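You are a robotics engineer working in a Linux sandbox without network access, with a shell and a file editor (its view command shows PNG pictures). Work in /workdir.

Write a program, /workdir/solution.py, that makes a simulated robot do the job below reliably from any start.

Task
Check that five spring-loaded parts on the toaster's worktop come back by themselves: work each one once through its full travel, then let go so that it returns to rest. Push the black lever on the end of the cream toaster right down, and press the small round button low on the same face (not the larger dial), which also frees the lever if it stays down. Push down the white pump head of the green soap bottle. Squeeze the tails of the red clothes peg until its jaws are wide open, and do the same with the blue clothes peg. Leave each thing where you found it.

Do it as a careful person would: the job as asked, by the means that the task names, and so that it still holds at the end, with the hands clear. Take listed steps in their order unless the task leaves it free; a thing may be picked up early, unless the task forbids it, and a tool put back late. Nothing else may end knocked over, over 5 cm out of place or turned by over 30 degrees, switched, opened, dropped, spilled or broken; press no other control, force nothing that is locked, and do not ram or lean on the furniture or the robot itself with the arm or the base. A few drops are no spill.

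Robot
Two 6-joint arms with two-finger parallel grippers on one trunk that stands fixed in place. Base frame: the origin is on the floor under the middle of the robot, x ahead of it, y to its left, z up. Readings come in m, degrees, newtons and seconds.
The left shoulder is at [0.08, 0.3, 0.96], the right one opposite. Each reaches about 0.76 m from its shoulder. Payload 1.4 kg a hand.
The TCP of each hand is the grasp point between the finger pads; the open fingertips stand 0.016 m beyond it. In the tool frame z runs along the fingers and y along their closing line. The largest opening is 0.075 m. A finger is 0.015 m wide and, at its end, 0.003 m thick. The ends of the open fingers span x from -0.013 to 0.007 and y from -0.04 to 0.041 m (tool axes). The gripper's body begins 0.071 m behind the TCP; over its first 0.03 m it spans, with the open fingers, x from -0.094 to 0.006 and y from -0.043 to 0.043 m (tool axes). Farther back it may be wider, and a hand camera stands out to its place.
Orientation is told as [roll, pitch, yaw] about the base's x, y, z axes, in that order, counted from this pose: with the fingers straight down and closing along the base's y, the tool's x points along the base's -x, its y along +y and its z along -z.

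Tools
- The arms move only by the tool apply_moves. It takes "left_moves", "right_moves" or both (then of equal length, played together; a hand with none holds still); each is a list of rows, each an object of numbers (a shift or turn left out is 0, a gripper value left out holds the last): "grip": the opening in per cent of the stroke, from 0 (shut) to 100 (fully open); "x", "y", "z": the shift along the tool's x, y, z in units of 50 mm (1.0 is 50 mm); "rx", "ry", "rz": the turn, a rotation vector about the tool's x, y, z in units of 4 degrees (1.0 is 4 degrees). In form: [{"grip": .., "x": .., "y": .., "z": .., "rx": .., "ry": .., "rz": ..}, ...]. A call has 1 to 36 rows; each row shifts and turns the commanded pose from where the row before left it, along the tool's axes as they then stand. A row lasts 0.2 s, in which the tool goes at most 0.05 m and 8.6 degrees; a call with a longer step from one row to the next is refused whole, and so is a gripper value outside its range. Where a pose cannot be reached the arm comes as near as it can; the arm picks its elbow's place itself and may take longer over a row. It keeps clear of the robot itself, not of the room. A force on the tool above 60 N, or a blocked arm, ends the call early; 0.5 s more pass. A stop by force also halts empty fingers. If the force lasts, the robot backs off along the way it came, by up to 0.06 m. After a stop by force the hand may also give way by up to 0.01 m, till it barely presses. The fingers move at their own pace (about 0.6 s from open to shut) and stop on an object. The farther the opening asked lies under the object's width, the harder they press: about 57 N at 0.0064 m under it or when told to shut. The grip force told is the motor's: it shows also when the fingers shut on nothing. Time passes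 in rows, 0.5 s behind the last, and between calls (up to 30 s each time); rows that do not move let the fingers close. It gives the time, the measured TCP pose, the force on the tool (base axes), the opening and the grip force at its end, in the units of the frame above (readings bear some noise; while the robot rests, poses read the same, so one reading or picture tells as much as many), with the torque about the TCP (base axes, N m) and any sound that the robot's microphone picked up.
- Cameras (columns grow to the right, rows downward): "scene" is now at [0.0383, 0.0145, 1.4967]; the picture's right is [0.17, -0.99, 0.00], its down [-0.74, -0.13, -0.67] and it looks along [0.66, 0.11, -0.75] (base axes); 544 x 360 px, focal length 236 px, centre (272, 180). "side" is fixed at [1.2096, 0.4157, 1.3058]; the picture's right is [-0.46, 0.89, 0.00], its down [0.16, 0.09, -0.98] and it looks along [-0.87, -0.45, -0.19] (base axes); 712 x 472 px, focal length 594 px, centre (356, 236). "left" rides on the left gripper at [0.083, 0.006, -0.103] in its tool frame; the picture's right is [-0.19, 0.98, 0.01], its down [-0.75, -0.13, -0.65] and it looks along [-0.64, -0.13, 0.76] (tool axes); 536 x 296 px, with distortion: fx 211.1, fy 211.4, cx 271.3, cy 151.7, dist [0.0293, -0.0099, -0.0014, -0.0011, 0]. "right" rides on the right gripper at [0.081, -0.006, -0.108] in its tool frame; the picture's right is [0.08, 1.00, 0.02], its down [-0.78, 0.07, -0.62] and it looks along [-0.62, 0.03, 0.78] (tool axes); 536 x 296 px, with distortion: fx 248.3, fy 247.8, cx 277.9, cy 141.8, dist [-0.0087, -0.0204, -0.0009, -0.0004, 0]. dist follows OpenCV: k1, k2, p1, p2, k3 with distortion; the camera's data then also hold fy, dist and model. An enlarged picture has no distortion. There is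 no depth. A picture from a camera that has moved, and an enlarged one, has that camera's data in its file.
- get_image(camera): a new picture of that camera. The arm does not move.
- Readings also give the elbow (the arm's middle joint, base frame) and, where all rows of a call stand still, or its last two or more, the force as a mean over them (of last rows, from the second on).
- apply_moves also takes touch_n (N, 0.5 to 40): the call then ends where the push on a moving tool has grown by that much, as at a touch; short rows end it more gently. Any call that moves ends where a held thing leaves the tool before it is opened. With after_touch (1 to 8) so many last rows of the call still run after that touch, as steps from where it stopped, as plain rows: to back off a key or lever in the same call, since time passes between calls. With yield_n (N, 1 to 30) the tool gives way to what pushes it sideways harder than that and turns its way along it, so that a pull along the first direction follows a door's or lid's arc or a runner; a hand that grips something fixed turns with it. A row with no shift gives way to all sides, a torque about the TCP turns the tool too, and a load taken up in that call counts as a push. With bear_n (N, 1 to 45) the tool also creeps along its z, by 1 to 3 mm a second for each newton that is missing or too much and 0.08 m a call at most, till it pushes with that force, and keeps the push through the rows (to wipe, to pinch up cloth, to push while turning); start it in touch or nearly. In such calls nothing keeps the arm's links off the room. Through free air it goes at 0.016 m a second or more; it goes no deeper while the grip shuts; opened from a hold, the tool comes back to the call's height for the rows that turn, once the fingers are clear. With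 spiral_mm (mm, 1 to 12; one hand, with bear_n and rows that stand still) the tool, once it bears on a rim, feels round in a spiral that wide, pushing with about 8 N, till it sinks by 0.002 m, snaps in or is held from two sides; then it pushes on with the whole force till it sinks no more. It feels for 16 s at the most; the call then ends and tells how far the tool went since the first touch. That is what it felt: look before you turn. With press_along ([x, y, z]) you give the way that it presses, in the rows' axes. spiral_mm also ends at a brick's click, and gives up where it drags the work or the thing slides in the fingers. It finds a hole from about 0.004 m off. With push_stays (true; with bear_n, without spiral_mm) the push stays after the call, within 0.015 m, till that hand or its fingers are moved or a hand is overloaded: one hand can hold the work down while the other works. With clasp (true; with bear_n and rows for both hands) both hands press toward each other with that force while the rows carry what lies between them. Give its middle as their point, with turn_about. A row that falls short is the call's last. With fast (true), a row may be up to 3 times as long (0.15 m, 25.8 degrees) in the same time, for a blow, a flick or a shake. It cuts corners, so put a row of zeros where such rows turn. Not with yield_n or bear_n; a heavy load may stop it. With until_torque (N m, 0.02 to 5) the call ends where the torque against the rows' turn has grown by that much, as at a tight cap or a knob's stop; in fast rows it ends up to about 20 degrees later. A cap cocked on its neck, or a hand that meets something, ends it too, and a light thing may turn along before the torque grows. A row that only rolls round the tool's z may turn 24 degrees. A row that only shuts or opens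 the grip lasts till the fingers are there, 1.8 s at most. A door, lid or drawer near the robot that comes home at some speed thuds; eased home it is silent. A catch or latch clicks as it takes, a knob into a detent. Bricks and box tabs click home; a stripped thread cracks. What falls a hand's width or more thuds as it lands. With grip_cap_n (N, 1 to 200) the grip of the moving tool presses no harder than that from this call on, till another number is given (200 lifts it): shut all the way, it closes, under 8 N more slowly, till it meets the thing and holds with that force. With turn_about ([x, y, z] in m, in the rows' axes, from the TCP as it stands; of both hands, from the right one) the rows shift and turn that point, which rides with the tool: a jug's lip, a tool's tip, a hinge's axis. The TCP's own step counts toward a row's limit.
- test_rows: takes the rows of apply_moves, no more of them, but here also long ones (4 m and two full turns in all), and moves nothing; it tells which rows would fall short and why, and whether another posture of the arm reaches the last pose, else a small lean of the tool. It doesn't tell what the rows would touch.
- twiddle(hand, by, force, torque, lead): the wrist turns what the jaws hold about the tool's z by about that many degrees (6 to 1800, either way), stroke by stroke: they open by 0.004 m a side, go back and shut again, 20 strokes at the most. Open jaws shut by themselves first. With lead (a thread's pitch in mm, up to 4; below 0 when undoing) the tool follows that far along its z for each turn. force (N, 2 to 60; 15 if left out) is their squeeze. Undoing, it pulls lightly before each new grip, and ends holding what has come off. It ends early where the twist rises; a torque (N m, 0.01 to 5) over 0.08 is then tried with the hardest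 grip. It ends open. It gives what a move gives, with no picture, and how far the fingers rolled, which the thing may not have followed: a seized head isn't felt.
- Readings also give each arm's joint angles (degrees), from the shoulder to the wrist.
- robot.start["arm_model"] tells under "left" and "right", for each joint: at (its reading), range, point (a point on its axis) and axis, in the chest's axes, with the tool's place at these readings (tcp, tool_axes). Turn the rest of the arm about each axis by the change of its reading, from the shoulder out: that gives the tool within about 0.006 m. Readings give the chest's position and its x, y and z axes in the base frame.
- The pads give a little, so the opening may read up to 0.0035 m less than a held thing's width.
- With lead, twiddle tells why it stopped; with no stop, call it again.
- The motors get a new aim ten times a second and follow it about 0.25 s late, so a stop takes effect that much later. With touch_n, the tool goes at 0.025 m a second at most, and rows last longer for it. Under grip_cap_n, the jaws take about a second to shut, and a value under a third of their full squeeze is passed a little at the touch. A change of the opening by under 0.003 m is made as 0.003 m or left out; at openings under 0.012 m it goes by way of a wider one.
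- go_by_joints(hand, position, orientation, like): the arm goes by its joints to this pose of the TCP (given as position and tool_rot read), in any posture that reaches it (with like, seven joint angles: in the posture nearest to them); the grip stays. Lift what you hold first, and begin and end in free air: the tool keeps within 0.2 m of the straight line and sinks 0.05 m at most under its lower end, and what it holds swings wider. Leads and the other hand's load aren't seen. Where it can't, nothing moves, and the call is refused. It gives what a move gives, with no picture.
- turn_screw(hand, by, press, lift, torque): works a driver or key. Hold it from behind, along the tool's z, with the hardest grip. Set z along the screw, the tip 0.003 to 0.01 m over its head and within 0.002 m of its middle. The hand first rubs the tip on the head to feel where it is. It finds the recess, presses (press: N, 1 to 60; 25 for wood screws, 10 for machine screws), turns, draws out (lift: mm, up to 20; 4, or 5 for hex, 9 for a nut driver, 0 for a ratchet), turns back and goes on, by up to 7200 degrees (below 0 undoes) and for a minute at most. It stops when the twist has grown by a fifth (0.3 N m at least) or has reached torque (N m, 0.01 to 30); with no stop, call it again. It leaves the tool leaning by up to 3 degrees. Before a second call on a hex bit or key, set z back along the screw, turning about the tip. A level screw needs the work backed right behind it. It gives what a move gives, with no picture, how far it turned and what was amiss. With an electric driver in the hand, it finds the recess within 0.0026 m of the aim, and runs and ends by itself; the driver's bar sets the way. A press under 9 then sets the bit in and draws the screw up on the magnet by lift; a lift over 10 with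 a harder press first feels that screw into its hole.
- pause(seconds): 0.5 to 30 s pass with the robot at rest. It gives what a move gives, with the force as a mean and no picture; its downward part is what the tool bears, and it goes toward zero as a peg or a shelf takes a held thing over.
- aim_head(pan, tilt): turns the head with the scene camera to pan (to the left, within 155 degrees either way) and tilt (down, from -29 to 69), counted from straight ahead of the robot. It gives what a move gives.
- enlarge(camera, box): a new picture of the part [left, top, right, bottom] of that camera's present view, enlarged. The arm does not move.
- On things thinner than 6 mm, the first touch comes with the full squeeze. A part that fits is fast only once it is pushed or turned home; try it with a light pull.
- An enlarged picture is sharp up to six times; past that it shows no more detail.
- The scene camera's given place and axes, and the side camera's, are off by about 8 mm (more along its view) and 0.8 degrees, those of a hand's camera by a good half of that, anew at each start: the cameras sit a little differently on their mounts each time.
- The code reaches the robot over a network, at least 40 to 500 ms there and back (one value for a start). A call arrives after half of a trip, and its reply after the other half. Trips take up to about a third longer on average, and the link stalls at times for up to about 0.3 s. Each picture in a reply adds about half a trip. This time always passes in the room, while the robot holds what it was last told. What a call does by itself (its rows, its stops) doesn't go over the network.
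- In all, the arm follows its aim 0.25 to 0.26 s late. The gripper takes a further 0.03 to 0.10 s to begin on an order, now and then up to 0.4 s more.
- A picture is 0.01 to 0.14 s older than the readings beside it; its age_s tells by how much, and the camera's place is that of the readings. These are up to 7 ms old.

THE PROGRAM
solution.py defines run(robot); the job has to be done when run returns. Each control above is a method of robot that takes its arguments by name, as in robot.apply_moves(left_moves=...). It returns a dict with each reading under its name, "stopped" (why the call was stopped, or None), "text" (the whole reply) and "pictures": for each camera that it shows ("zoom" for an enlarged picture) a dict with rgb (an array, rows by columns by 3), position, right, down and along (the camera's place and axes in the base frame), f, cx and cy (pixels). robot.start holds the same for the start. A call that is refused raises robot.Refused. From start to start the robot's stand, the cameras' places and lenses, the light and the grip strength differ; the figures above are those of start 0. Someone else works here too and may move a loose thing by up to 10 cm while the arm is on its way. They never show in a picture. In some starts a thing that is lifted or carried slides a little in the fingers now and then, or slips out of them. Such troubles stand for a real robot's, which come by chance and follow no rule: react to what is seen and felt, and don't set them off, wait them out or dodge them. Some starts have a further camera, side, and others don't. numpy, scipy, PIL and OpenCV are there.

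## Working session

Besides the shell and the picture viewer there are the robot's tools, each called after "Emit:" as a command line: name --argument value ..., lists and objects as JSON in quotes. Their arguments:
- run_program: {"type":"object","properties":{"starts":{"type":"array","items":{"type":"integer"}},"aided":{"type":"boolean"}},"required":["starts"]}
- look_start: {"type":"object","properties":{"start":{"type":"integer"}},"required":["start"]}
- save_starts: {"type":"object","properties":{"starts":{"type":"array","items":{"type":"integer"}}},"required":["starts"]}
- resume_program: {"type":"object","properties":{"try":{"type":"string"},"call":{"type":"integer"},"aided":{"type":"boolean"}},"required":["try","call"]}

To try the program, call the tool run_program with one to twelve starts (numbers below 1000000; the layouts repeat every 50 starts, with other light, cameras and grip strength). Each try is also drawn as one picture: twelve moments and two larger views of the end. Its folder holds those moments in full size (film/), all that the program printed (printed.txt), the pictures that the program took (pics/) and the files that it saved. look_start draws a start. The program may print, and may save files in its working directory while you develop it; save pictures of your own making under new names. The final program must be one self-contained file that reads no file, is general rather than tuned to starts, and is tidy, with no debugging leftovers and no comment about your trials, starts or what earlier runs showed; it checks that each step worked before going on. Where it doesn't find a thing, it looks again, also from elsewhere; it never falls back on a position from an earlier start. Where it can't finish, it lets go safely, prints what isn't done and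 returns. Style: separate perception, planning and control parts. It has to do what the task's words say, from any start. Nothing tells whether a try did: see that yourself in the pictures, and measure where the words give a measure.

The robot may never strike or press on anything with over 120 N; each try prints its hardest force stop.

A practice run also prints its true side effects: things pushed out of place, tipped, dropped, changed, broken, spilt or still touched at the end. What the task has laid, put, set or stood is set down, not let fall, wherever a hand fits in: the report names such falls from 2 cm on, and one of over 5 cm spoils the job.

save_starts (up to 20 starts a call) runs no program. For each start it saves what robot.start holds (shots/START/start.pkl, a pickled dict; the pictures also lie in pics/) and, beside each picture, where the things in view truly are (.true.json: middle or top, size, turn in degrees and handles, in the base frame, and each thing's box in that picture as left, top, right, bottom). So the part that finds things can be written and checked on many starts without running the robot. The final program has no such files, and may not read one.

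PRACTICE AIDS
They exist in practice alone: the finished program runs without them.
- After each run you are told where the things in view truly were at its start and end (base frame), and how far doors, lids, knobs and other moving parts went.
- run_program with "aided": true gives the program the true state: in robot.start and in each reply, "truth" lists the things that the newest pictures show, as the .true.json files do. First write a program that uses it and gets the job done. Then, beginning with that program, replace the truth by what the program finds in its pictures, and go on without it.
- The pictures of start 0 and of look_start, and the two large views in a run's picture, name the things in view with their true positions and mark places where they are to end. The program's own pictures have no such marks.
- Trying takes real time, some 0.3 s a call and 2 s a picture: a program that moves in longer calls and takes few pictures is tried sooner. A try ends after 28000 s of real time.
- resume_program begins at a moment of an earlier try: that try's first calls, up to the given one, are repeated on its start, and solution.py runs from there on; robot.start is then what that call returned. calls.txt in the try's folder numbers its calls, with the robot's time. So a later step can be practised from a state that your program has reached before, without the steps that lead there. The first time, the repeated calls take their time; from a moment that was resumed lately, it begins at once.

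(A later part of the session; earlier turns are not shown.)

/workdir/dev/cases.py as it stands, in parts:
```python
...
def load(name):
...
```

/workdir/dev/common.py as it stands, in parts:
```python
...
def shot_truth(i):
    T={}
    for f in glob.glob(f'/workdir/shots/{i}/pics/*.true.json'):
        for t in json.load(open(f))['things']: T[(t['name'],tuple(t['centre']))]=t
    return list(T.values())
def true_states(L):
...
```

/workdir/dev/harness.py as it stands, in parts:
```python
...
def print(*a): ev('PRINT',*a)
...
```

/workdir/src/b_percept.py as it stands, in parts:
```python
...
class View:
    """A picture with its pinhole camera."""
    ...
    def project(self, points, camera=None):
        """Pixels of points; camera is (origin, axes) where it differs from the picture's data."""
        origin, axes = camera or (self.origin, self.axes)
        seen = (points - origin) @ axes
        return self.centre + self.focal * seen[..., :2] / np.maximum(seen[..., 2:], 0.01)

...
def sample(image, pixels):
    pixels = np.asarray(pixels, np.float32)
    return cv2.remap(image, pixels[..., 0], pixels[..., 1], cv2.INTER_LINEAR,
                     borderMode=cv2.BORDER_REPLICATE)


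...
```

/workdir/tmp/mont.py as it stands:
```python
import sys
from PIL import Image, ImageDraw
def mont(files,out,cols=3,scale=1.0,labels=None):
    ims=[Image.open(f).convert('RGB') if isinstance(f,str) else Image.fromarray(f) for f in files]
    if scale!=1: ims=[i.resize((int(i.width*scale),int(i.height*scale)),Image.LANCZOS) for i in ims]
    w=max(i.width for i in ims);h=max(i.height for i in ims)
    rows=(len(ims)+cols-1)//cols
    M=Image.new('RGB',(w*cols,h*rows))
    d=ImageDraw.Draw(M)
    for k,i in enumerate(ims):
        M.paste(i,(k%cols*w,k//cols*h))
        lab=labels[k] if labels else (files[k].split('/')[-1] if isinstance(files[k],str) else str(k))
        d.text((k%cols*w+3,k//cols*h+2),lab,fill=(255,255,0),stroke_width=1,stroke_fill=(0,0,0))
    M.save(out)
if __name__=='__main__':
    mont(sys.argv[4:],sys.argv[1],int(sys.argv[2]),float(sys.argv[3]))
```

```bash
cd /workdir && cat src/d_control.py
```

```text
# ------------------------------------------------------------------------------- control

class Arm:
    """Drives one arm. Postures passed in and out are true ones: readings plus the seen offsets."""

    STIFFNESS = np.array([80.0, 80, 80, 10, 10, 10])
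    USUAL_LAG = np.array([0.3, 0.7, 0.7, 0.6, 0.4, 0.3]) * DEG
    MOST_GIVE = 0.001

    def __init__(self, robot, side):
        self.robot, self.side = robot, side
        self.model = ArmModel(robot.start, side)
        self.offsets = np.zeros(6)
        self.lags = np.array([-self.USUAL_LAG, self.USUAL_LAG])
        self.mount_checked = False
        self.sounds = []
        self._read(robot.start)
        self.aim, self.force = self.motors, 0.0
        outward = np.sign(self.model.tcp[1])
        self.rest, _ = self.model.solve(self.model.points[1] + (0.27, 0.04 * outward, 0.12),
                                        hand_axes(8 * DEG * outward, 35 * DEG), np.zeros(3), self.aim)

    @property
    def joints(self):
        return self.motors + self.offsets

    def place(self, tool_point):
        return self.model.pose(self.joints, tool_point)[0]

    def _read(self, reply):
        self.motors = np.array(reply[self.side + "_joint angles"])[self.model.used] * DEG
        self.gap = reply[self.side + "_finger_gap"]
        if reply.get("heard"):
            self.sounds.append(str(reply["heard"]))

    def _call(self, control, **arguments):
        try:
            reply = control(**arguments)
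            self._read(reply)
            trouble = reply["stopped"] or "out of reach" in reply["text"] and "out of reach"
        except self.robot.Refused as refusal:
            trouble = f"refused: {refusal}"
        if trouble:
            self.aim, self.force = self.motors, 0.0
            raise Setback(f"the {self.side} arm stopped: {trouble}")

    def _play(self, rows):
        for first in range(0, len(rows), 36):
            self._call(self.robot.apply_moves, **{self.side + "_moves": rows[first:first + 36]})

    def _drive(self, postures, pace):
        """Leads the motors' aim through the postures, by about pace metres in a row."""
        aims = np.vstack([self.aim, np.clip(postures - self.offsets, self.model.low, self.model.high)])
        aims = np.vstack([np.linspace(a, b, 5)[:-1] for a, b in itertools.pairwise(aims)] + [aims[-1]])
        shifts, turns = self._steps(aims)
        lengths = np.maximum(np.linalg.norm(shifts, axis=1), 0.33 * np.linalg.norm(turns, axis=1))
        along = np.append(0, np.cumsum(lengths + 1e-9))
        time = np.linspace(0, 1, int(np.ceil(along[-1] / pace)) + 1)
        eased = along[-1] * time ** 2 * (3 - 2 * time)
        aims = np.column_stack([np.interp(eased, along, angles) for angles in aims.T])
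        shifts, turns = self._steps(aims)
        rows = [dict(zip(("x", "y", "z", "rx", "ry", "rz"), map(float, row)))
                for row in np.hstack([shifts / 0.05, turns / (4 * DEG)])]
        self.aim = aims[-1]
        self._play(rows + [{}])

    def _steps(self, postures):
        places, axes = self.model.pose(postures)
        back = np.swapaxes(axes[:-1], -1, -2)
        return turned(back, np.diff(places, axis=0)), rotation_vector(back @ axes[1:])

    def _lag(self, way):
        """How far friction keeps the joints behind their aim when they are to go that way."""
        return self.lags.mean(0) + np.ptp(self.lags, axis=0) / 2 * np.clip(way / (0.3 * DEG), -1, 1)

    def follow(self, postures, pace):
        """Moves through free air, and notes how far the joints lag."""
        before, way = self.motors, postures[-1] - postures[-2]
        self._drive(postures[1:] + self._lag(way), pace)
        lag, moved = self.aim - self.motors, self.motors - before
        if np.abs(lag).max() > 4 * DEG:
            raise Setback(f"the {self.side} arm is held back")
        telling = np.flatnonzero((moved * np.sign(way) > 0.5 * DEG) & (np.abs(lag) < 2 * DEG))
        rising = (way[telling] > 0).astype(int)
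        self.lags[rising, telling] += 0.3 * (lag[telling] - self.lags[rising, telling])

    def settle(self):
        """Has the robot itself set the aim to the rest posture, which clears any slip of the aim."""
        place, axes = self.model.pose(self.rest)
        angles = Rotation.from_matrix(axes @ FINGERS_DOWN).as_euler("xyz", degrees=True)
        like = np.zeros(7)
        like[self.model.used] = self.rest / DEG
        self._call(self.robot.go_by_joints, hand=self.side, position=place.tolist(),
                   orientation=angles.tolist(), like=like.tolist())
        self.aim = self.rest

    def posture_at(self, place, approach):
        return self.model.solve(place, approach.axes, approach.tool_point, self.joints,
                                margin=np.abs(self.offsets) + DEG)[0]

    def go(self, place, approach, pace=0.006):
        """A short free move of the approach's tool point."""
        self.follow(np.linspace(self.joints, self.posture_at(place, approach), 4), pace)

    def bear(self, place, approach, force=0.0):
        """Aims so that, held at the place, the tool point pushes along the approach with a force."""
        posture = self.posture_at(place, approach)
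        torques = self.model.torques(posture, approach.tool_point, force * approach.direction())
        self.force = force
        self._drive(posture + self._lag(posture - self.joints) + torques / self.STIFFNESS, 0.005)

    def grip(self, gap, rows=1):
        gaps = np.linspace(self.gap, gap, rows + 1)[1:]
        self._play([{"grip": float(np.clip(100 * g / FULL_GAP, 0, 100))} for g in gaps] + [{}])

    def depth(self, approach):
        """How far the tool point is past the approach's place."""
        return (self.place(approach.tool_point) - approach.place()) @ approach.direction()

    def touch(self, approach, lead):
        """Goes on along the approach till the tool stays behind its aim by lead."""
        wanted = self.depth(approach)
        while self.depth(approach) < 0.012:
            before = self.depth(approach)
            wanted += 0.004
            self.bear(approach.place(-wanted), approach)
            if wanted - self.depth(approach) > lead and self.depth(approach) - before < 0.0015:
                return
        raise Setback(f"the fingers missed the {approach.contact.thing.name}")

    def lean(self, approach, force):
        """Pushes with a force, and follows the part for as long as it gives way."""
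        for _ in range(8):
            before = self.depth(approach)
            self.bear(approach.place(-before), approach, force)
            if self.depth(approach) > approach.contact.stroke + 0.012 + force * self.MOST_GIVE:
                raise Setback(f"the fingers are off the {approach.contact.thing.name}")
            if self.depth(approach) - before < 0.006:
                return

    def ease_off(self, approach):
        """Lets a sprung part push the tool back, no faster than the push fades."""
        while self.force > 0:
            self.bear(approach.place(-self.depth(approach)), approach, max(self.force - 2.5, 0))


class Eyes:
    """Takes the pictures and keeps the worktop's state up to date."""

    HEAD_AIMS = ((0, 47), (14, 43), (-14, 52))
    OFFSET_SPREAD = np.array([0.7, 1, 1, 2.5, 2.5, 2.5]) * DEG

    def __init__(self, robot, worktop):
        self.robot, self.worktop = robot, worktop
        self.head_aim = self.wide_view = None

    def _enlarge(self, camera, wide_view, pixels, margin):
        reply = self.robot.enlarge(camera=camera, box=wide_view.box_round(pixels, margin))
        return View(reply["pictures"]["zoom"])

    def _head_view(self, points, margin):
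        return self._enlarge("scene", self.wide_view, self.wide_view.project(points), margin)

    def _aim_head(self, aim):
        if aim != self.head_aim:
            self.robot.aim_head(pan=aim[0], tilt=aim[1])
            self.wide_view = View(self.robot.get_image(camera="scene")["pictures"]["scene"])
            self.head_aim = aim

    def _confirm(self, thing, guess):
        """Fits the thing in a close picture by the head camera; tells whether it is there."""
        state, met = fit_in_view(self._head_view(thing.corners(guess), 10), thing, guess, 30)
        if met < thing.CRISP_SHARE or abs(state[SCALE] - 1) > 0.2:
            return False
        thing.state = state
        if thing is self.worktop.toaster:
            self.worktop.height = state[HEIGHT]
        return True

    def survey(self, wanted):
        """Finds the things with the head camera, and looks round if the wanted one is missing."""
        missing = list(self.worktop.things)
        for aim in self.HEAD_AIMS:
            self._aim_head(aim)
            area = grid((0.3, 0.75), (-0.28, 0.28), self.worktop.height + np.array([0, 0.1]))
            view = self._head_view(area @ rotation(UP, aim[0] * DEG).T, 0)
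            missing = [thing for thing in missing if not any(
                self._confirm(thing, state) for state in sightings(view, thing, self.worktop.height))]
            if all(thing is not wanted and thing.state is not None for thing in missing):
                return
        if wanted in missing:
            raise Setback(f"the {wanted.name} was not found")

    def check_mount(self, arm):
        model = arm.model
        tips = model.wide_view.project(np.vstack(both_fingers(FINGER_END, arm.gap)), model.mount)
        mount, met = fit_mount(self._enlarge(arm.side, model.wide_view, tips, 30), model.mount, arm.gap)
        if met > 0.8:
            model.mount, arm.mount_checked = mount, True

    def look(self, arm, thing, rough=False, travels=()):
        """Fits the thing in the hand camera's picture: corrects its state and the arm's offsets.

        With travels, it also finds how far the sprung part is in, starting from each of them.
        """
        model, wide = arm.model, arm.model.wide_view
        margin = 60 if rough else 25
        pixels = wide.project(thing.corners(), model.camera(arm.joints))
        view = self._enlarge(arm.side, wide, pixels, margin)
        tones = [view.tone(colour) for colour in thing.colours]
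        hidden = gripper_mask(view, model.mount, arm.gap)

        def draw(numbers):
            return view.draw(thing, numbers[:6], model.camera(arm.motors + numbers[6:]))
        spread = np.concatenate([[0.01, 0.01, 0.007, 1.5 * DEG, 0, 0], self.OFFSET_SPREAD])
        spread *= 1.0 if rough else 0.4
        spread[TRAVEL] = thing.SPREAD[TRAVEL] if travels else 0
        fits = []
        for travel in travels or [thing.state[TRAVEL]]:
            guess = np.concatenate([thing.state[:TRAVEL], [travel], arm.offsets])
            fits.append(fit_outline(tones, draw, guess, spread, margin * view.focal / wide.focal,
                                    4 if rough else 3, hidden))
        numbers, met = max(fits, key=lambda fit: fit[1])
        if met < thing.CRISP_SHARE or np.abs(numbers[6:] / self.OFFSET_SPREAD).max() > 5:
            raise Setback(f"the {thing.name} is not where it was seen")
        thing.state, arm.offsets = numbers[:6], numbers[6:]
        return thing.state[TRAVEL]
```

```bash
cd /workdir && cat src/e_job.py; cat dev/harness.py; cat dev/build.sh
```

```text
# ------------------------------------------------------------------------------- the job

class Job:
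    ATTEMPTS = 3

    def __init__(self, robot):
        self.robot = robot
        self.worktop = Worktop()
        self.eyes = Eyes(robot, self.worktop)
        self.arms = [Arm(robot, "left"), Arm(robot, "right")]
        self.arm = self.approach = None

    def carry_out(self):
        """Does the steps in their order; gives the names of those that were not done."""
        red, blue = self.worktop.pegs
        steps = {"toaster lever": self.push_lever, "toaster button": self.press_button,
                 "soap pump": self.push_pump, "red peg": lambda: self.squeeze(red),
                 "blue peg": lambda: self.squeeze(blue)}
        self.get_ready()
        return [name for name, step in steps.items() if not self.attempt(name, step)]

    def attempt(self, name, step):
        for _ in range(self.ATTEMPTS):
            try:
                print(f"{name}: {step()}")
                return True
            except Setback as setback:
                print(f"{name}: {setback}")
            finally:
                self.withdraw()
        return False

    def get_ready(self):
        for arm in self.arms:
            self.eyes.check_mount(arm)
            place, axes = arm.model.pose(arm.joints)
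            raised, _ = arm.model.solve(place + 0.09 * UP, axes, np.zeros(3), arm.joints)
            arm.follow(np.array([arm.joints, raised, arm.rest]), 0.025)
            arm.settle()

    def travel(self, arm, goal):
        arm.follow(route(self.worktop, arm.model, arm.joints, goal, arm.gap), 0.028)

    def withdraw(self):
        arm, approach = self.arm, self.approach
        if arm is not None:
            arm.ease_off(approach)
            if arm.depth(approach) > -0.018:
                arm.go(approach.place(0.02), approach)
            arm.go(approach.lookout(), approach, 0.012)
            self.travel(arm, arm.rest)
        self.arm = self.approach = None

    def close_in(self, contact, short_by):
        """Brings the better arm's fingers to just short of the contact, guided by its camera."""
        plans = [(*best_approach(self.worktop, arm.model, arm.rest, contact), arm) for arm in self.arms]
        cost, approach, lookout, arm = min(plans, key=lambda plan: plan[0])
        if not np.isfinite(cost):
            raise Setback(f"no hand gets at the {contact.thing.name}")
        self.arm, self.approach = arm, approach
        arm.grip(contact.gap)
        self.travel(arm, lookout)
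        self.eyes.look(arm, contact.thing, rough=True)
        arm.go(approach.place(0.022), approach)
        self.eyes.look(arm, contact.thing)
        for _ in range(4):
            arm.go(approach.place(short_by), approach)
            self.eyes.look(arm, contact.thing)
            miss = np.cross(arm.place(approach.tool_point) - approach.place(), approach.direction())
            if np.linalg.norm(miss) < 0.002:
                break
        return arm, approach

    def push_home(self, thing, spot, step):
        arm, approach = self.close_in(pressing_contact(thing, spot, -UP, thing.STROKE), 0.008)
        arm.bear(approach.place(), approach)
        travel = 0.0
        for force in np.arange(1.5, 45, step):
            arm.lean(approach, force)
            if arm.depth(approach) > thing.STROKE - 0.01:
                likely = min(arm.depth(approach), thing.STROKE)
                before, travel = travel, self.eyes.look(arm, thing, travels=(likely, likely - 0.006))
                if travel > thing.STROKE - 0.002 and travel - before < 0.0007:
                    return travel, force
        raise Setback("it does not go right down")

    def push_lever(self):
        toaster = self.worktop.toaster
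        self.eyes.survey(toaster)
        return self.push_home(toaster, toaster.LEVER_TOP, 1.5)

    def press_button(self):
        toaster = self.worktop.toaster
        self.eyes.survey(toaster)
        arm, approach = self.close_in(pressing_contact(toaster, toaster.BUTTON_FACE, X_AXIS, 0.002), 0.006)
        arm.sounds.clear()
        arm.bear(approach.place(-0.001), approach)
        for force in np.arange(1, 10, 1.0):
            clicked = any("click" in sound for sound in arm.sounds)
            arm.bear(approach.place(-0.003), approach, force + clicked)
            if clicked:
                self.eyes.look(arm, toaster, travels=(0, toaster.STROKE))
                return force
        raise Setback("no click")

    def push_pump(self):
        bottle = self.worktop.bottle
        self.eyes.survey(bottle)
        return self.push_home(bottle, bottle.HEAD_TOP, 2.5)

    def squeeze(self, peg):
        self.eyes.survey(peg)
        arm, approach = self.close_in(pinching_contact(peg, 0.01), 0.014)
        arm.touch(approach, 0.005)
        self.eyes.look(arm, peg)
        arm.grip(0, rows=6)
        try:
            angle = self.eyes.look(arm, peg, travels=(peg.STROKE / 2, peg.STROKE))
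        finally:
            gap = arm.gap
            arm.grip(approach.contact.gap, rows=8)
        peg.state[TRAVEL] = 0
        return angle / DEG, gap


def run(robot):
    not_done = Job(robot).carry_out()
    print("Not done: " + ", ".join(not_done) if not_done else "All five parts came back.")

# ==== development harness
import pickle, traceback, time as _time
np.set_printoptions(precision=4,suppress=True,linewidth=200)
EV=[]
def ev(*a): EV.append(f'{len(REC.log)-1:3d} '+' '.join(str(x) for x in a))
class Rec:
    def __init__(s,robot):
        s.r=robot; s.start=robot.start; s.Refused=robot.Refused; s.log=[('start',{},robot.start)]; s.truth={}; s.last=robot.start; s.note(robot.start)
    def note(s,r):
        for t in r.get('truth',[]):
            k=t['name']
            if k=='clothes peg':
                J=[j for j in r['truth'] if 'peg jaw' in j['name']] or [j for j in s.truth.values() if 'peg jaw' in j['name']]
                J=[j for j in J if np.linalg.norm(np.array(j['pivot'])-t['centre'])<.02]
                k=J[0]['name']+'b' if J else 'x'
            s.truth[k]=t
    def __getattr__(s,n):
        def f(**k):
            r=getattr(s.r,n)(**k); s.log.append((n,k,r)); s.note(r)
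            if 'left_position' in r: s.last=r
            if r.get('heard') or r['stopped']: ev('HEARD/STOP',r.get('heard'),r['stopped'])
            return r
        return f
def true_states(L):
    N={t['name']:t for t in L}; S={}
    if 'toaster' in N:
        t=N['toaster']; y=(t['yaw']+90)*DEG
        S['toaster']=np.r_[np.array(t['centre'][:2])-0.135*np.array([np.cos(y),np.sin(y)]),t['foot_top_z'][0],y,1,N['toaster lever']['now'] if 'toaster lever' in N else 0]
    if 'washing-up liquid pump' in N:
        t=N['washing-up liquid pump']; S['soap bottle']=np.r_[t['centre'][:2],t['foot_top_z'][0],(t['yaw']-90)*DEG,1,0]
    for nm,j in(('red peg','seventh clothes peg jaw'),('blue peg','ninth clothes peg jaw')):
        if j in N:
            c=[t for t in L if t['name']=='clothes peg' and np.linalg.norm(np.array(t['centre'])-N[j]['pivot'])<0.015]
            if c: S[nm]=np.r_[N[j]['pivot'],(c[0]['yaw']-90)*DEG,c[0]['size'][1]/0.072,N[j]['now']*DEG]
    return S
def vs(thing):
    t=true_states(list(REC.truth.values())).get(thing.name)
    if t is None or thing.state is None: return thing.state
    d=thing.state-t; d[3]=(d[3]+np.pi)%(2*np.pi)-np.pi
    return 'err',(d*[1e3,1e3,1e3,1/DEG,100,1e3]).round(1).tolist()
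def nows():
    return [REC.truth.get(k,{}).get('now') for k in('toaster lever','toaster cancel button','washing-up liquid pump head','seventh clothes peg jaw','ninth clothes peg jaw')]
FITS={}; DRIVES=[]
_fit=fit_outline
def fit_outline(tone,draw,guess,spread,reach,slack,hidden=None):
    r=_fit(tone,draw,guess,spread,reach,slack,hidden)
    FITS.setdefault(CUR[0],[]).append((r[1],draw(r[0]),None if hidden is None else np.packbits(hidden),guess,r[0])); return r
def wrap(cls,name,after):
    f=getattr(cls,name)
    def g(s,*a,**k):
        r=None
        try:
            r=f(s,*a,**k); return r
        finally: after(s,r,*a,**k)
    setattr(cls,name,g)
CUR=[0]
wrap(View,'__init__',lambda s,r,p:setattr(s,'idx',len(REC.log)-1))
wrap(View,'tone',lambda s,r,c:CUR.__setitem__(0,s.idx))
def mets(): return [round(float(f[0]),2) for f in FITS.get(len(REC.log)-1,[])][-6:]
def rel(arm,ap): return ((arm.place(ap.tool_point)-ap.place())@rotation(UP,ap.contact.thing.state[YAW])*1e3).round(1).tolist()
wrap(Eyes,'_confirm',lambda s,r,t,g:ev('head',t.name,mets(),vs(t)))
wrap(Eyes,'check_mount',lambda s,r,a:ev('mount',a.side,mets(),a.model.mount[0]))
def _look(s,r,a,t,*x,**k):
    LOOKS.append((len(REC.log)-1,a.side,t.name,a.motors.copy(),a.offsets.copy(),a.gap,a.model.mount,t.state.copy(),true_states(list(REC.truth.values())).get(t.name)))
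    ev('look',t.name,mets(),vs(t),'off',(a.offsets/DEG).round(1).tolist(),'rel',JOB.approach and rel(a,JOB.approach),'trav',round(t.state[5],4))
LOOKS=[]
wrap(Eyes,'look',_look)
wrap(Arm,'go',lambda s,r,p,ap,*x,**k:ev('go',s.side,'miss',((s.place(ap.tool_point)-p)*1e3).round(1).tolist(),'rel',rel(s,ap)))
wrap(Arm,'bear',lambda s,r,p,ap,f=0,*x,**k:ev('bear',round(float(f),1),'rel',rel(s,ap),'F',REC.last[s.side+'_ft_force'],nows()))
wrap(Arm,'grip',lambda s,r,*x,**k:ev('grip',s.side,s.gap,REC.last[s.side+'_finger_force'],'rel',JOB.approach and rel(s,JOB.approach),nows()))
wrap(Arm,'_drive',lambda s,r,p,pace,*x,**k:DRIVES.append((len(REC.log)-1,s.side,pace,s.aim.copy(),s.motors.copy(),s.lags.copy())))
_ba=best_approach
def best_approach(w,m,seed,c,*a,**k):
    r=_ba(w,m,seed,c,*a,**k)
    if r[1] is not None:
        R=r[1].axes; z=R[:,2]; h=np.arctan2(z[1],z[0]); l=np.arccos(np.clip(-z[2],-1,1)); ro=rotation_vector(hand_axes(h,l).T@R)[2]
        ev('plan',c.thing.name,round(r[0],1),np.round(np.array([h,l,ro])/DEG).astype(int).tolist(),'tipover',round(np.arcsin(R[2,1])/DEG),'askew',round(np.arcsin(R[:,1]@c.thing.forward())/DEG))
    return r
_ji=Job.__init__
def _init(s,robot):
    global JOB
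    JOB=s; _ji(s,robot)
Job.__init__=_init
_run=run; _print=print
def print(*a): ev('PRINT',*a)
def run(robot):
    global REC
    REC=Rec(robot)
    try: _run(REC)
    except Exception: ev(traceback.format_exc())
    finally:
        ev('END t',REC.last['time_s'],'cpu',round(_time.process_time()))
        pickle.dump(REC.log,open('log.pkl','wb')); pickle.dump((FITS,DRIVES,LOOKS),open('fits.pkl','wb')); open('events.txt','w').write('\n'.join(EV)+'\n')
#!/bin/sh
cd /workdir; cat src/*.py > solution.py; [ "$1" = final ] || cat dev/harness.py >> solution.py; python3 -c "import solution"
```

View /workdir/start0/pics/000_scene.png

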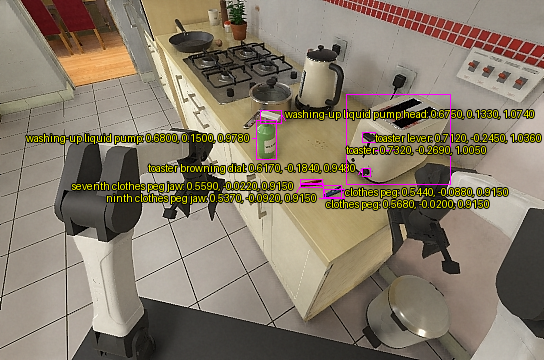

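View /workdir/start0/pics/000_side.png

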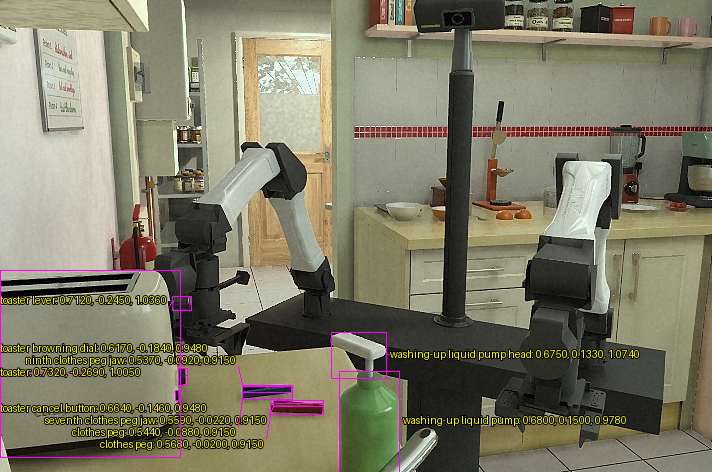

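```bash
cd /workdir && cat dev/common.py dev/plantest.py tmp/strong.py dev/ov.py dev/evs.sh; cat shots/0/pics/*scene*.true.json | head -150
```

```text
import sys,glob,pickle,json
sys.path.insert(0,'/workdir/tmp')
from mont import mont
exec(compile(''.join(open(f).read() for f in sorted(glob.glob('/workdir/src/*.py'))),'solution.py','exec'))
np.set_printoptions(precision=3,suppress=True,linewidth=200)
def getlog(n): return pickle.load(open(glob.glob(f'/workdir/runs/{n:03d}_*')[0]+'/log.pkl','rb'))
def overlay(view,shapes,hidden=None,img=None):
    im=np.ascontiguousarray((view.rgb if img is None else img).astype(np.uint8))
    if not isinstance(shapes[0],list): shapes=[shapes]
    z=np.zeros(im.shape[:2],np.uint8)
    b,n,_,_=match_outline([z.astype(np.float32)]*len(shapes),shapes,z if hidden is None else hidden,3)
    for u,v in np.round(b@np.vstack(sum(shapes,[]))).astype(int): im[v,u]=(0,255,255)
    if hidden is not None: cv2.drawContours(im,cv2.findContours(hidden,cv2.RETR_LIST,cv2.CHAIN_APPROX_NONE)[0],-1,(255,0,255),1)
    return im
def raxes(r,s): return Rotation.from_euler('xyz',r[s+'_tool_rot'],degrees=True).as_matrix()@FINGERS_DOWN
def shot_truth(i):
    T={}
    for f in glob.glob(f'/workdir/shots/{i}/pics/*.true.json'):
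        for t in json.load(open(f))['things']: T[(t['name'],tuple(t['centre']))]=t
    return list(T.values())
def true_states(L):
    N={t['name']:t for t in L}; S={}
    if 'toaster' in N:
        t=N['toaster']; y=(t['yaw']+90)*DEG
        S['toaster']=np.r_[np.array(t['centre'][:2])-0.135*np.array([np.cos(y),np.sin(y)]),t['foot_top_z'][0],y,1,N['toaster lever']['now'] if 'toaster lever' in N else 0]
    if 'washing-up liquid pump' in N:
        t=N['washing-up liquid pump']; S['soap bottle']=np.r_[t['centre'][:2],t['foot_top_z'][0],(t['yaw']-90)*DEG,1,0]
    for nm,j in(('red peg','seventh clothes peg jaw'),('blue peg','ninth clothes peg jaw')):
        if j in N:
            c=[t for t in L if t['name']=='clothes peg' and np.linalg.norm(np.array(t['centre'])-N[j]['pivot'])<0.015]
            if c: S[nm]=np.r_[N[j]['pivot'],(c[0]['yaw']-90)*DEG,c[0]['size'][1]/0.072,N[j]['now']*DEG]
    return S
def sdiff(a,b):
    d=a-b; d[3]=(d[3]+np.pi)%(2*np.pi)-np.pi
    return (d*[1e3,1e3,1e3,1/DEG,100,1e3]).round(1)
SHOTS=sorted(int(p.split('/')[-1]) for p in glob.glob('/workdir/shots/*'))
_fit=fit_outline
CALLS=[]
def fit_outline(tone,draw,guess,spread,reach,slack,hidden=None):
    r=_fit(tone,draw,guess,spread,reach,slack,hidden); CALLS[:]=[(tone,draw,guess,spread,hidden,r)]; return r
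def refine(cases,p0,sig,setshape,iters=4,minmet=0.5):
    p=np.array(p0,float); p0=p.copy(); sig=np.array(sig,float)*np.ones(len(p))
    for it in range(iters):
        H=np.eye(len(p)); g=-(p-p0)/sig; rms=[]; mets=[]
        for c in cases:
            setshape(p); c(); tone,draw,guess,spread,hidden,(x,met)=CALLS[0]; mets.append(met)
            if met<minmet: continue
            hidden=np.zeros(tone[0].shape,np.uint8) if hidden is None else hidden
            b,n,m,cl=match_outline(tone,draw(x),hidden,5); d0=draw; draw=lambda x:sum(d0(x),[]); pts=b@np.vstack(draw(x))
            w=cl/(1+m**2)*min(1,100/len(m)); rms.append(np.median(abs(m[cl])))
            spread=np.asarray(spread); free=np.diag(spread)[spread>0]; ch=(x-guess)[spread>0]/spread[spread>0]
            A=np.array([((b@np.vstack(draw(x+.01*f))-pts)*n).sum(1)/.01 for f in free])
            B=[]
            for f in np.diag(sig):
                setshape(p+.01*f); B.append(((b@np.vstack(draw(x))-pts)*n).sum(1)/.01)
            B=np.array(B); Ai=np.linalg.inv(A*w@A.T+np.eye(len(A))); C=B*w@A.T
            H+=B*w@B.T-C@Ai@C.T; g+=B*w@m-C@Ai@(A*w@m-ch)
        p=p+np.linalg.solve(H,g)*sig
        print(it,len(rms),'/',len(cases),'med miss',round(np.mean(rms),2),'met',round(np.mean(mets),2),p.round(1))
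    print('sd',(np.sqrt(np.diag(np.linalg.inv(H)))*sig).round(1)); setshape(p); return p

def rundir(n): return glob.glob(f'/workdir/runs/{n:03d}_*')[0]
exec(open('/workdir/dev/common.py').read())
import time
class R0: pass
def hlr(R):
    z=R[:,2]; h=np.arctan2(z[1],z[0]); l=np.arccos(-z[2]); r=rotation_vector(hand_axes(h,l).T@R)[2]; return np.round(np.array([h,l,r])/DEG).astype(int)
PG=grid((0, 180), range(-15, 16, 5), range(-28, 45, 4),range(-20, 21, 4)).astype(int)
def setup(i):
    r=R0(); r.start=pickle.load(open(f'shots/{i}/start.pkl','rb')); J=Job(r); L=shot_truth(i); S=true_states(L)
    for t in J.worktop.things: t.state=S.get(t.name)
    J.worktop.height=S['toaster'][2]; return J,L
if __name__=='__main__':
  for i in map(int,sys.argv[2:]):
    J,L=setup(i); W=J.worktop; T=W.toaster; B=W.bottle
    C={'l':pressing_contact(T,T.LEVER_TOP,-UP,T.STROKE),'b':pressing_contact(T,T.BUTTON_FACE,X_AXIS,.002),'p':pressing_contact(B,B.HEAD_TOP,-UP,B.STROKE),'r':pinching_contact(W.pegs[0],.01),'u':pinching_contact(W.pegs[1],.01)}
    for k,c in C.items():
        if k not in sys.argv[1]: continue
        T.state[5]=0.076*(k=='b'); t0=time.time()
        P=[(*best_approach(W,a.model,a.rest,c),a) for a in J.arms]; cost,ap,q,a=min(P,key=lambda p:p[0])
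        if not np.isfinite(cost): print(i,k,'NONE'); continue
        qe,_=a.model.solve(ap.place(-c.stroke),ap.axes,ap.tool_point,q)
        path=route(W,a.model,a.rest,q,c.gap)
        d=hlr(ap.axes) if k in 'lbp' else PG[np.abs(c.axes-ap.axes).sum((1,2)).argmin()]
        print(i,k,a.side[0],f'{cost:.1f}',d,np.round(qe/DEG).astype(int),'room',[int(1e3*x) for x in(W.clearance(a.model,qe,c.gap,c.thing),W.clearance(a.model,q,c.gap),W.clearance(a.model,path,c.gap).min())],f'{time.time()-t0:.1f}s')
__name__='x'; exec(open('/workdir/dev/plantest.py').read())
G=grid(range(-130,131,10),range(0,101,10),range(-90,91,30))
A=hand_axes(*(G.T*DEG))
for i in map(int,sys.argv[1:]):
    J,L=setup(i); W=J.worktop; T=W.toaster; B=W.bottle
    for nm,th,spot in (('lever',T,T.LEVER_TOP),('pump',B,B.HEAD_TOP)):
        o=[]
        for a in J.arms:
            m=a.model; tp=np.array([0,0,.016]); p=th.to_base(spot); d=p-m.points[0]; seed=a.rest.copy(); seed[0]=0
            q0,ok0=m.solve(p+.02*UP,A,tp,seed,margin=4*DEG); k=np.flatnonzero(ok0)
            if not len(k): o.append('-'); continue
            q,ok=m.solve(p-th.STROKE*UP,A[k],tp,q0[k],margin=4*DEG)
            room=np.minimum(W.clearance(m,q,0,th),W.clearance(m,q0[k],0,th)); ok&=room>.012
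            k=k[ok]; q=q[ok]
            if not len(k): o.append('-'); continue
            tcp,ax,pts,h=m.chain(q); lag=(np.cross(h,(tcp+ax@tp)[:,None]-pts)@(-42*UP))/Arm.STIFFNESS
            rot=np.linalg.norm(rotation_vector(m.pose(q+lag)[1]@np.swapaxes(ax,1,2)),axis=1)/DEG
            c=np.abs(lag).max(1)+10*((q+lag>m.high)|(q+lag<m.low)).any(1)+.001*rot; b=c.argmin()
            o.append(f'{a.side[0]} d{np.hypot(*d[:2]):.2f} {G[k[b]].astype(int)} lag{(lag[b]/DEG).round().astype(int)[1:]} rot{rot[b]:.0f}')
        print(i,nm,' | '.join(o))
exec(open('/workdir/dev/common.py').read())
cols,scale=int(sys.argv[1]),float(sys.argv[2]); ims=[];labs=[]
for a in sys.argv[3:]:
    n,idx=a.split(':'); log=getlog(int(n)); F=pickle.load(open(glob.glob(f'runs/{int(n):03d}_*')[0]+'/fits.pkl','rb'))[0]
    for i in map(int,idx.split(',')):
        v=View(list(log[i][2]['pictures'].values())[0]); im=v.rgb.astype(np.uint8); met=0
        if i in F:
            met,sh,hid,*_=max(F[i],key=lambda f:f[0]); hid=None if hid is None else np.unpackbits(hid)[:im.shape[0]*im.shape[1]].reshape(im.shape[:2])
            im=overlay(v,sh,hid)
        ims.append(im); labs.append(f'{n}:{i} {met:.2f}')
mont(ims,'tmp/a.png',cols,scale,labs)
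#!/bin/sh
# evs.sh RUN_start FROM TO [exclude-regex]
awk -v a=$2 -v b=$3 '$1+0>=a && $1+0<=b' /workdir/runs/$1/events.txt | grep -v -E " (${4:-mount}) " | sed -e "s/('err', //; s/, / /g; s/-0\.0\b/0/g; s/ 0\.0\b/ 0/g; s/soap bottle/bottle/" | cut -c1-135
{"time_s": 0.0, "things": [{"name": "toaster lever", "centre": [0.712, -0.245, 1.036], "handles": [[0.633, -0.157, 1.073]], "moves": "slides", "axis": [0.0, 0.0, -1.0], "now": -0.0, "shut_open": [0.0, 0.076], "box": [362, 132, 375, 142]}, {"name": "toaster cancel button", "centre": [0.664, -0.146, 0.948], "handles": [[0.663, -0.145, 0.948]], "moves": "slides", "axis": [0.67, -0.75, 0.0], "now": -0.0, "shut_open": [0.0, 0.002]}, {"name": "washing-up liquid pump head", "centre": [0.675, 0.133, 1.074], "handles": [[0.68, 0.15, 1.08]], "moves": "slides", "axis": [0.0, 0.0, -1.0], "now": -0.0, "shut_open": [0.0, 0.016], "box": [260, 110, 281, 123]}, {"name": "seventh clothes peg jaw", "centre": [0.559, -0.022, 0.915], "moves": "turns", "axis": [0.0, 0.0, 1.0], "pivot": [0.563, -0.02, 0.91], "now": -0.0, "shut_open": [0.0, 16.0], "box": [300, 183, 323, 187]}, {"name": "ninth clothes peg jaw", "centre": [0.537, -0.092, 0.915], "moves": "turns", "axis": [0.0, 0.0, 1.0], "pivot": [0.539, -0.089, 0.91], "now": -0.0, "shut_open": [0.0, 16.0], "box": [323, 189, 344, 198]}, {"name": "toaster browning dial", "centre": [0.617, -0.184, 0.948], "handles": [[0.616, -0.183, 0.948]], "moves": "turns", "axis": [0.67, -0.75, 0.0], "pivot": [0.62, -0.188, 0.948], "now": 100.0, "shut_open": [0.0, 250.0], "box": [362, 168, 370, 176]}, {"name": "clothes peg", "centre": [0.544, -0.088, 0.915], "size": [0.009, 0.073, 0.01], "yaw": 39.0, "tilt": 0, "foot_top_z": [0.91, 0.92], "box": [323, 185, 341, 197]}, {"name": "washing-up liquid pump", "centre":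 [0.68, 0.15, 0.978], "size": [0.064, 0.064, 0.135], "yaw": -18.0, "tilt": 0, "foot_top_z": [0.91, 1.045], "box": [256, 120, 276, 159]}, {"name": "clothes peg", "centre": [0.568, -0.02, 0.915], "size": [0.009, 0.073, 0.01], "yaw": 20.0, "tilt": 0, "foot_top_z": [0.91, 0.92], "box": [300, 179, 322, 184]}, {"name": "toaster", "centre": [0.732, -0.269, 1.005], "size": [0.17, 0.27, 0.19], "yaw": -138.0, "tilt": 0, "foot_top_z": [0.91, 1.1], "box": [346, 94, 450, 184]}]}
```

```bash
cd /workdir && python3 tmp/strong.py 0 1 2 3 4 5 6 7 8 9 10 11 12 13 14 15 16 17 18 19; python3 - <<'E'
import pickle,numpy as np
s=pickle.load(open('/workdir/shots/0/start.pkl','rb'))
for k,v in s['arm_model']['left'].items(): print(k,v)
E
```

```text
0 lever l d0.73 [-60  90 -90] lag[ 21  14  49   0 -11] rot79 | r d0.59 [-50  90 -90] lag[16  9 13  0 11] rot28
0 pump l d0.64 [-60  90 -90] lag[ 18  11  28   0 -11] rot48 | r d0.76 [ 30 100 -90] lag[22 15 58  3 10] rot93
1 lever l d0.73 [-60  90 -90] lag[ 21  13  49   0 -11] rot78 | r d0.60 [-40  90 -90] lag[16 10 20  0 11] rot36
1 pump l d0.60 [-80  90 -30] lag[17 10 19  0 -5] rot41 | -
2 lever l d0.65 [ 20  90 -60] lag[18 12 36  0 -9] rot75 | r d0.50 [-40  90 -90] lag[13  8 15  0 11] rot26
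2 pump l d0.59 [-80  90 -90] lag[ 16  10  18   0 -11] rot34 | r d0.66 [ 80  80 -30] lag[19 13 44 10  5] rot80
3 lever l d0.67 [ 20  90 -60] lag[19 12 35  0 -9] rot74 | r d0.49 [-40  90 -90] lag[13  8 17  0 11] rot27
3 pump l d0.55 [-90  90 -90] lag[ 15   9  13   0 -11] rot27 | r d0.60 [-20  90 -90] lag[16 10 20  0 11] rot36
4 lever l d0.62 [ 20  80 -60] lag[ 17  11  31 -26  -9] rot72 | r d0.49 [-30  90 -90] lag[13  8 20  0 11] rot31
4 pump l d0.56 [-80  90 -90] lag[ 15   9  16   0 -11] rot30 | r d0.66 [-10 100 -60] lag[19 11 28 16  9] rot52
5 lever l d0.72 [-90  90  90] lag[21 13 47  0 11] rot91 | r d0.59 [-40  90 -90] lag[16 10 20  0 11] rot36
5 pump l d0.67 [-70 100 -30] lag[ 19  11  31 -16  -5] rot59 | r d0.72 [-20 100  60] lag[21 13 46 12 -9] rot89
6 lever l d0.70 [-10  90  90] lag[20 13 41  0 11] rot67 | r d0.54 [-40  90 -90] lag[15  9 19  0 11] rot32
6 pump l d0.67 [-70 100 -30] lag[ 19  11  31 -16  -5] rot58 | r d0.72 [50 90 30] lag[21 14 54  0 -5] rot87
7 lever l d0.68 [ 20  90 -90] lag[ 19  12  37   0 -11] rot79 | r d0.51 [-40  90 -90] lag[14  8 18  0 11] rot29
7 pump l d0.61 [-80  90 -90] lag[ 17  10  18   0 -11] rot35 | r d0.67 [ 80  80 -30] lag[19 13 43 10  5] rot80
8 lever l d0.73 [ 10  90 -90] lag[ 21  13  48   0 -11] rot92 | r d0.57 [-50  90 -90] lag[15  9 13  0 11] rot27
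8 pump l d0.62 [-80  90 -90] lag[ 17  10  18   0 -11] rot34 | r d0.69 [-10 100 -30] lag[19 12 36 13  5] rot65
9 lever l d0.65 [ 30  90 -60] lag[18 11 34  0 -9] rot72 | r d0.57 [-40  90 -90] lag[16  9 14  0 11] rot28
9 pump l d0.52 [-70  90 -90] lag[ 14   9  18   0 -11] rot31 | r d0.69 [  0 100 -30] lag[20 12 37 12  5] rot65
10 lever l d0.59 [ 30  80 -30] lag[ 16  11  26 -28  -5] rot63 | r d0.57 [-30  90 -90] lag[15  9 16  0 11] rot30
10 pump l d0.49 [-70  90 -90] lag[ 13   9  14   0 -11] rot25 | -
11 lever l d0.63 [ 0 80 90] lag[ 18  11  33 -12  10] rot56 | r d0.53 [-30  90 -90] lag[14  9 20  0 11] rot33
11 pump l d0.47 [-70  90 -90] lag[ 12   9  20   0 -11] rot31 | r d0.63 [-10  90 -90] lag[17 10 21  0 11] rot38
12 lever l d0.62 [ 30  90 -60] lag[17 11 33  0 -9] rot71 | r d0.56 [-30  90 -90] lag[15  9 19  0 11] rot34
12 pump l d0.55 [-70  90 -90] lag[ 15   9  18   0 -11] rot32 | -
13 lever l d0.67 [  0 100  60] lag[19 11 33 13  9] rot57 | r d0.52 [-40  90 -90] lag[14  8 17  0 11] rot29
13 pump l d0.57 [-80  90 -90] lag[ 15   9  18   0 -11] rot32 | r d0.65 [-10 100 -90] lag[18 11 27 15 10] rot49
14 lever l d0.68 [ 30  90 -90] lag[ 19  12  34   0 -11] rot76 | r d0.57 [-40  90 -90] lag[16  9 16  0 11] rot30
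14 pump l d0.59 [-80  90 -90] lag[ 16  10  17   0 -11] rot33 | r d0.67 [70 80 30] lag[19 13 42  9 -5] rot71
15 lever l d0.70 [-100   90   90] lag[20 12 40  0 11] rot82 | r d0.56 [-40  90 -90] lag[15  9 18  0 11] rot32
15 pump l d0.56 [-70  90 -90] lag[ 15  10  20   0 -11] rot34 | r d0.71 [ 10 100 -90] lag[20 13 42  9 10] rot68
16 lever l d0.70 [-10  90  90] lag[20 13 42  0 11] rot68 | r d0.55 [-40  90 -90] lag[15  9 19  0 11] rot33
16 pump l d0.57 [-70  90 -90] lag[ 16  10  19   0 -11] rot35 | r d0.72 [ 10 100 -60] lag[21 13 44  8  9] rot72
17 lever l d0.65 [ 20  90 -60] lag[18 12 34  0 -9] rot73 | r d0.48 [-40  90 -90] lag[13  8 15  0 11] rot25
17 pump l d0.51 [-80  90 -90] lag[ 14   9  16   0 -11] rot28 | r d0.62 [80 70 90] lag[ 17  11  30  21 -10] rot56
18 lever l d0.68 [-80  90 -90] lag[ 19  12  35   0 -11] rot57 | r d0.54 [-40  90 -90] lag[15  9 17  0 11] rot30
18 pump l d0.57 [-70  90 -90] lag[ 16  10  19   0 -11] rot34 | -
19 lever l d0.64 [-70  70 -60] lag[18 12 37 16 -9] rot65 | r d0.55 [-40  90 -90] lag[15  8 13  0 11] rot26
19 pump l d0.52 [-70  90 -90] lag[ 14   9  19   0 -11] rot32 | r d0.68 [90 90  0] lag[19 12 39  0  0] rot71
at [0.22, 26.68, 0.0, 93.09, 59.66, 89.58, -0.23]
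range [[-148.0, 173.0], [-88.0, 118.0], [0.0, 0.0], [2.0, 175.0], [-88.0, 88.0], [2.0, 178.0], [-118.0, 118.0]]
point [[0.06, 0.3, -0.0409], [0.08, 0.2999, 0.0], [0.08, 0.2999, 0.0], [0.1985, 0.2994, 0.2359], [0.441, 0.2985, 0.1664], [0.4812, 0.2984, 0.0928], [0.4421, 0.2983, 0.0571]]
axis [[0.0, 0.0, -1.0], [0.0038, 1.0, 0.0], [0.0, 0.0, 0.0], [0.0038, 1.0, 0.0], [0.0038, 1.0, 0.0], [0.9999, -0.0038, 0.01], [-0.01, 0.0073, 0.9999]]
slides [False, False, False, False, False, False, False]
tcp [0.3994, 0.2977, -0.0744]
tool_axes [[-0.9999, 0.0078, -0.01], [0.0078, 0.9999, -0.0073], [0.01, -0.0073, -0.9999]]
```

```bash
cd /workdir && cat > tmp/ortho2.py <<'E'
exec(open('/workdir/dev/common.py').read())
ims=[];labs=[]
for i in range(20):
    s=pickle.load(open(f'shots/{i}/start.pkl','rb')); v=View(s['pictures']['scene']); S=true_states(shot_truth(i)); b=S['soap bottle']
    n=200; g=np.linspace(.3,-.3,n); P=np.stack(list(np.meshgrid(g,g,indexing='ij'))+[np.full((n,n),.1)],-1)+b[:3]
    im=np.ascontiguousarray(sample(v.rgb,v.project(P)).astype(np.uint8)); cv2.circle(im,(100,100),33,(0,255,255),1); cv2.circle(im,(100,100),67,(0,255,255),1)
    ims.append(im); labs.append(f'{i} sp{(b[3]/DEG+180)%360-180:.0f} t{S["toaster"][3]/DEG:.0f}')
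mont(ims,'tmp/a.png',5,1,labs); print(labs)
E
python3 tmp/ortho2.py
```

```text
['0 sp-108 t-48', '1 sp-143 t-51', '2 sp-163 t-50', '3 sp-151 t-50', '4 sp-84 t-46', '5 sp-138 t-51', '6 sp161 t-51', '7 sp-167 t-46', '8 sp-107 t-50', '9 sp-87 t-40', '10 sp-140 t-38', '11 sp-103 t-40', '12 sp-145 t-41', '13 sp-108 t-47', '14 sp-171 t-39', '15 sp-84 t-45', '16 sp-106 t-46', '17 sp174 t-50', '18 sp-138 t-52', '19 sp-170 t-47']
```

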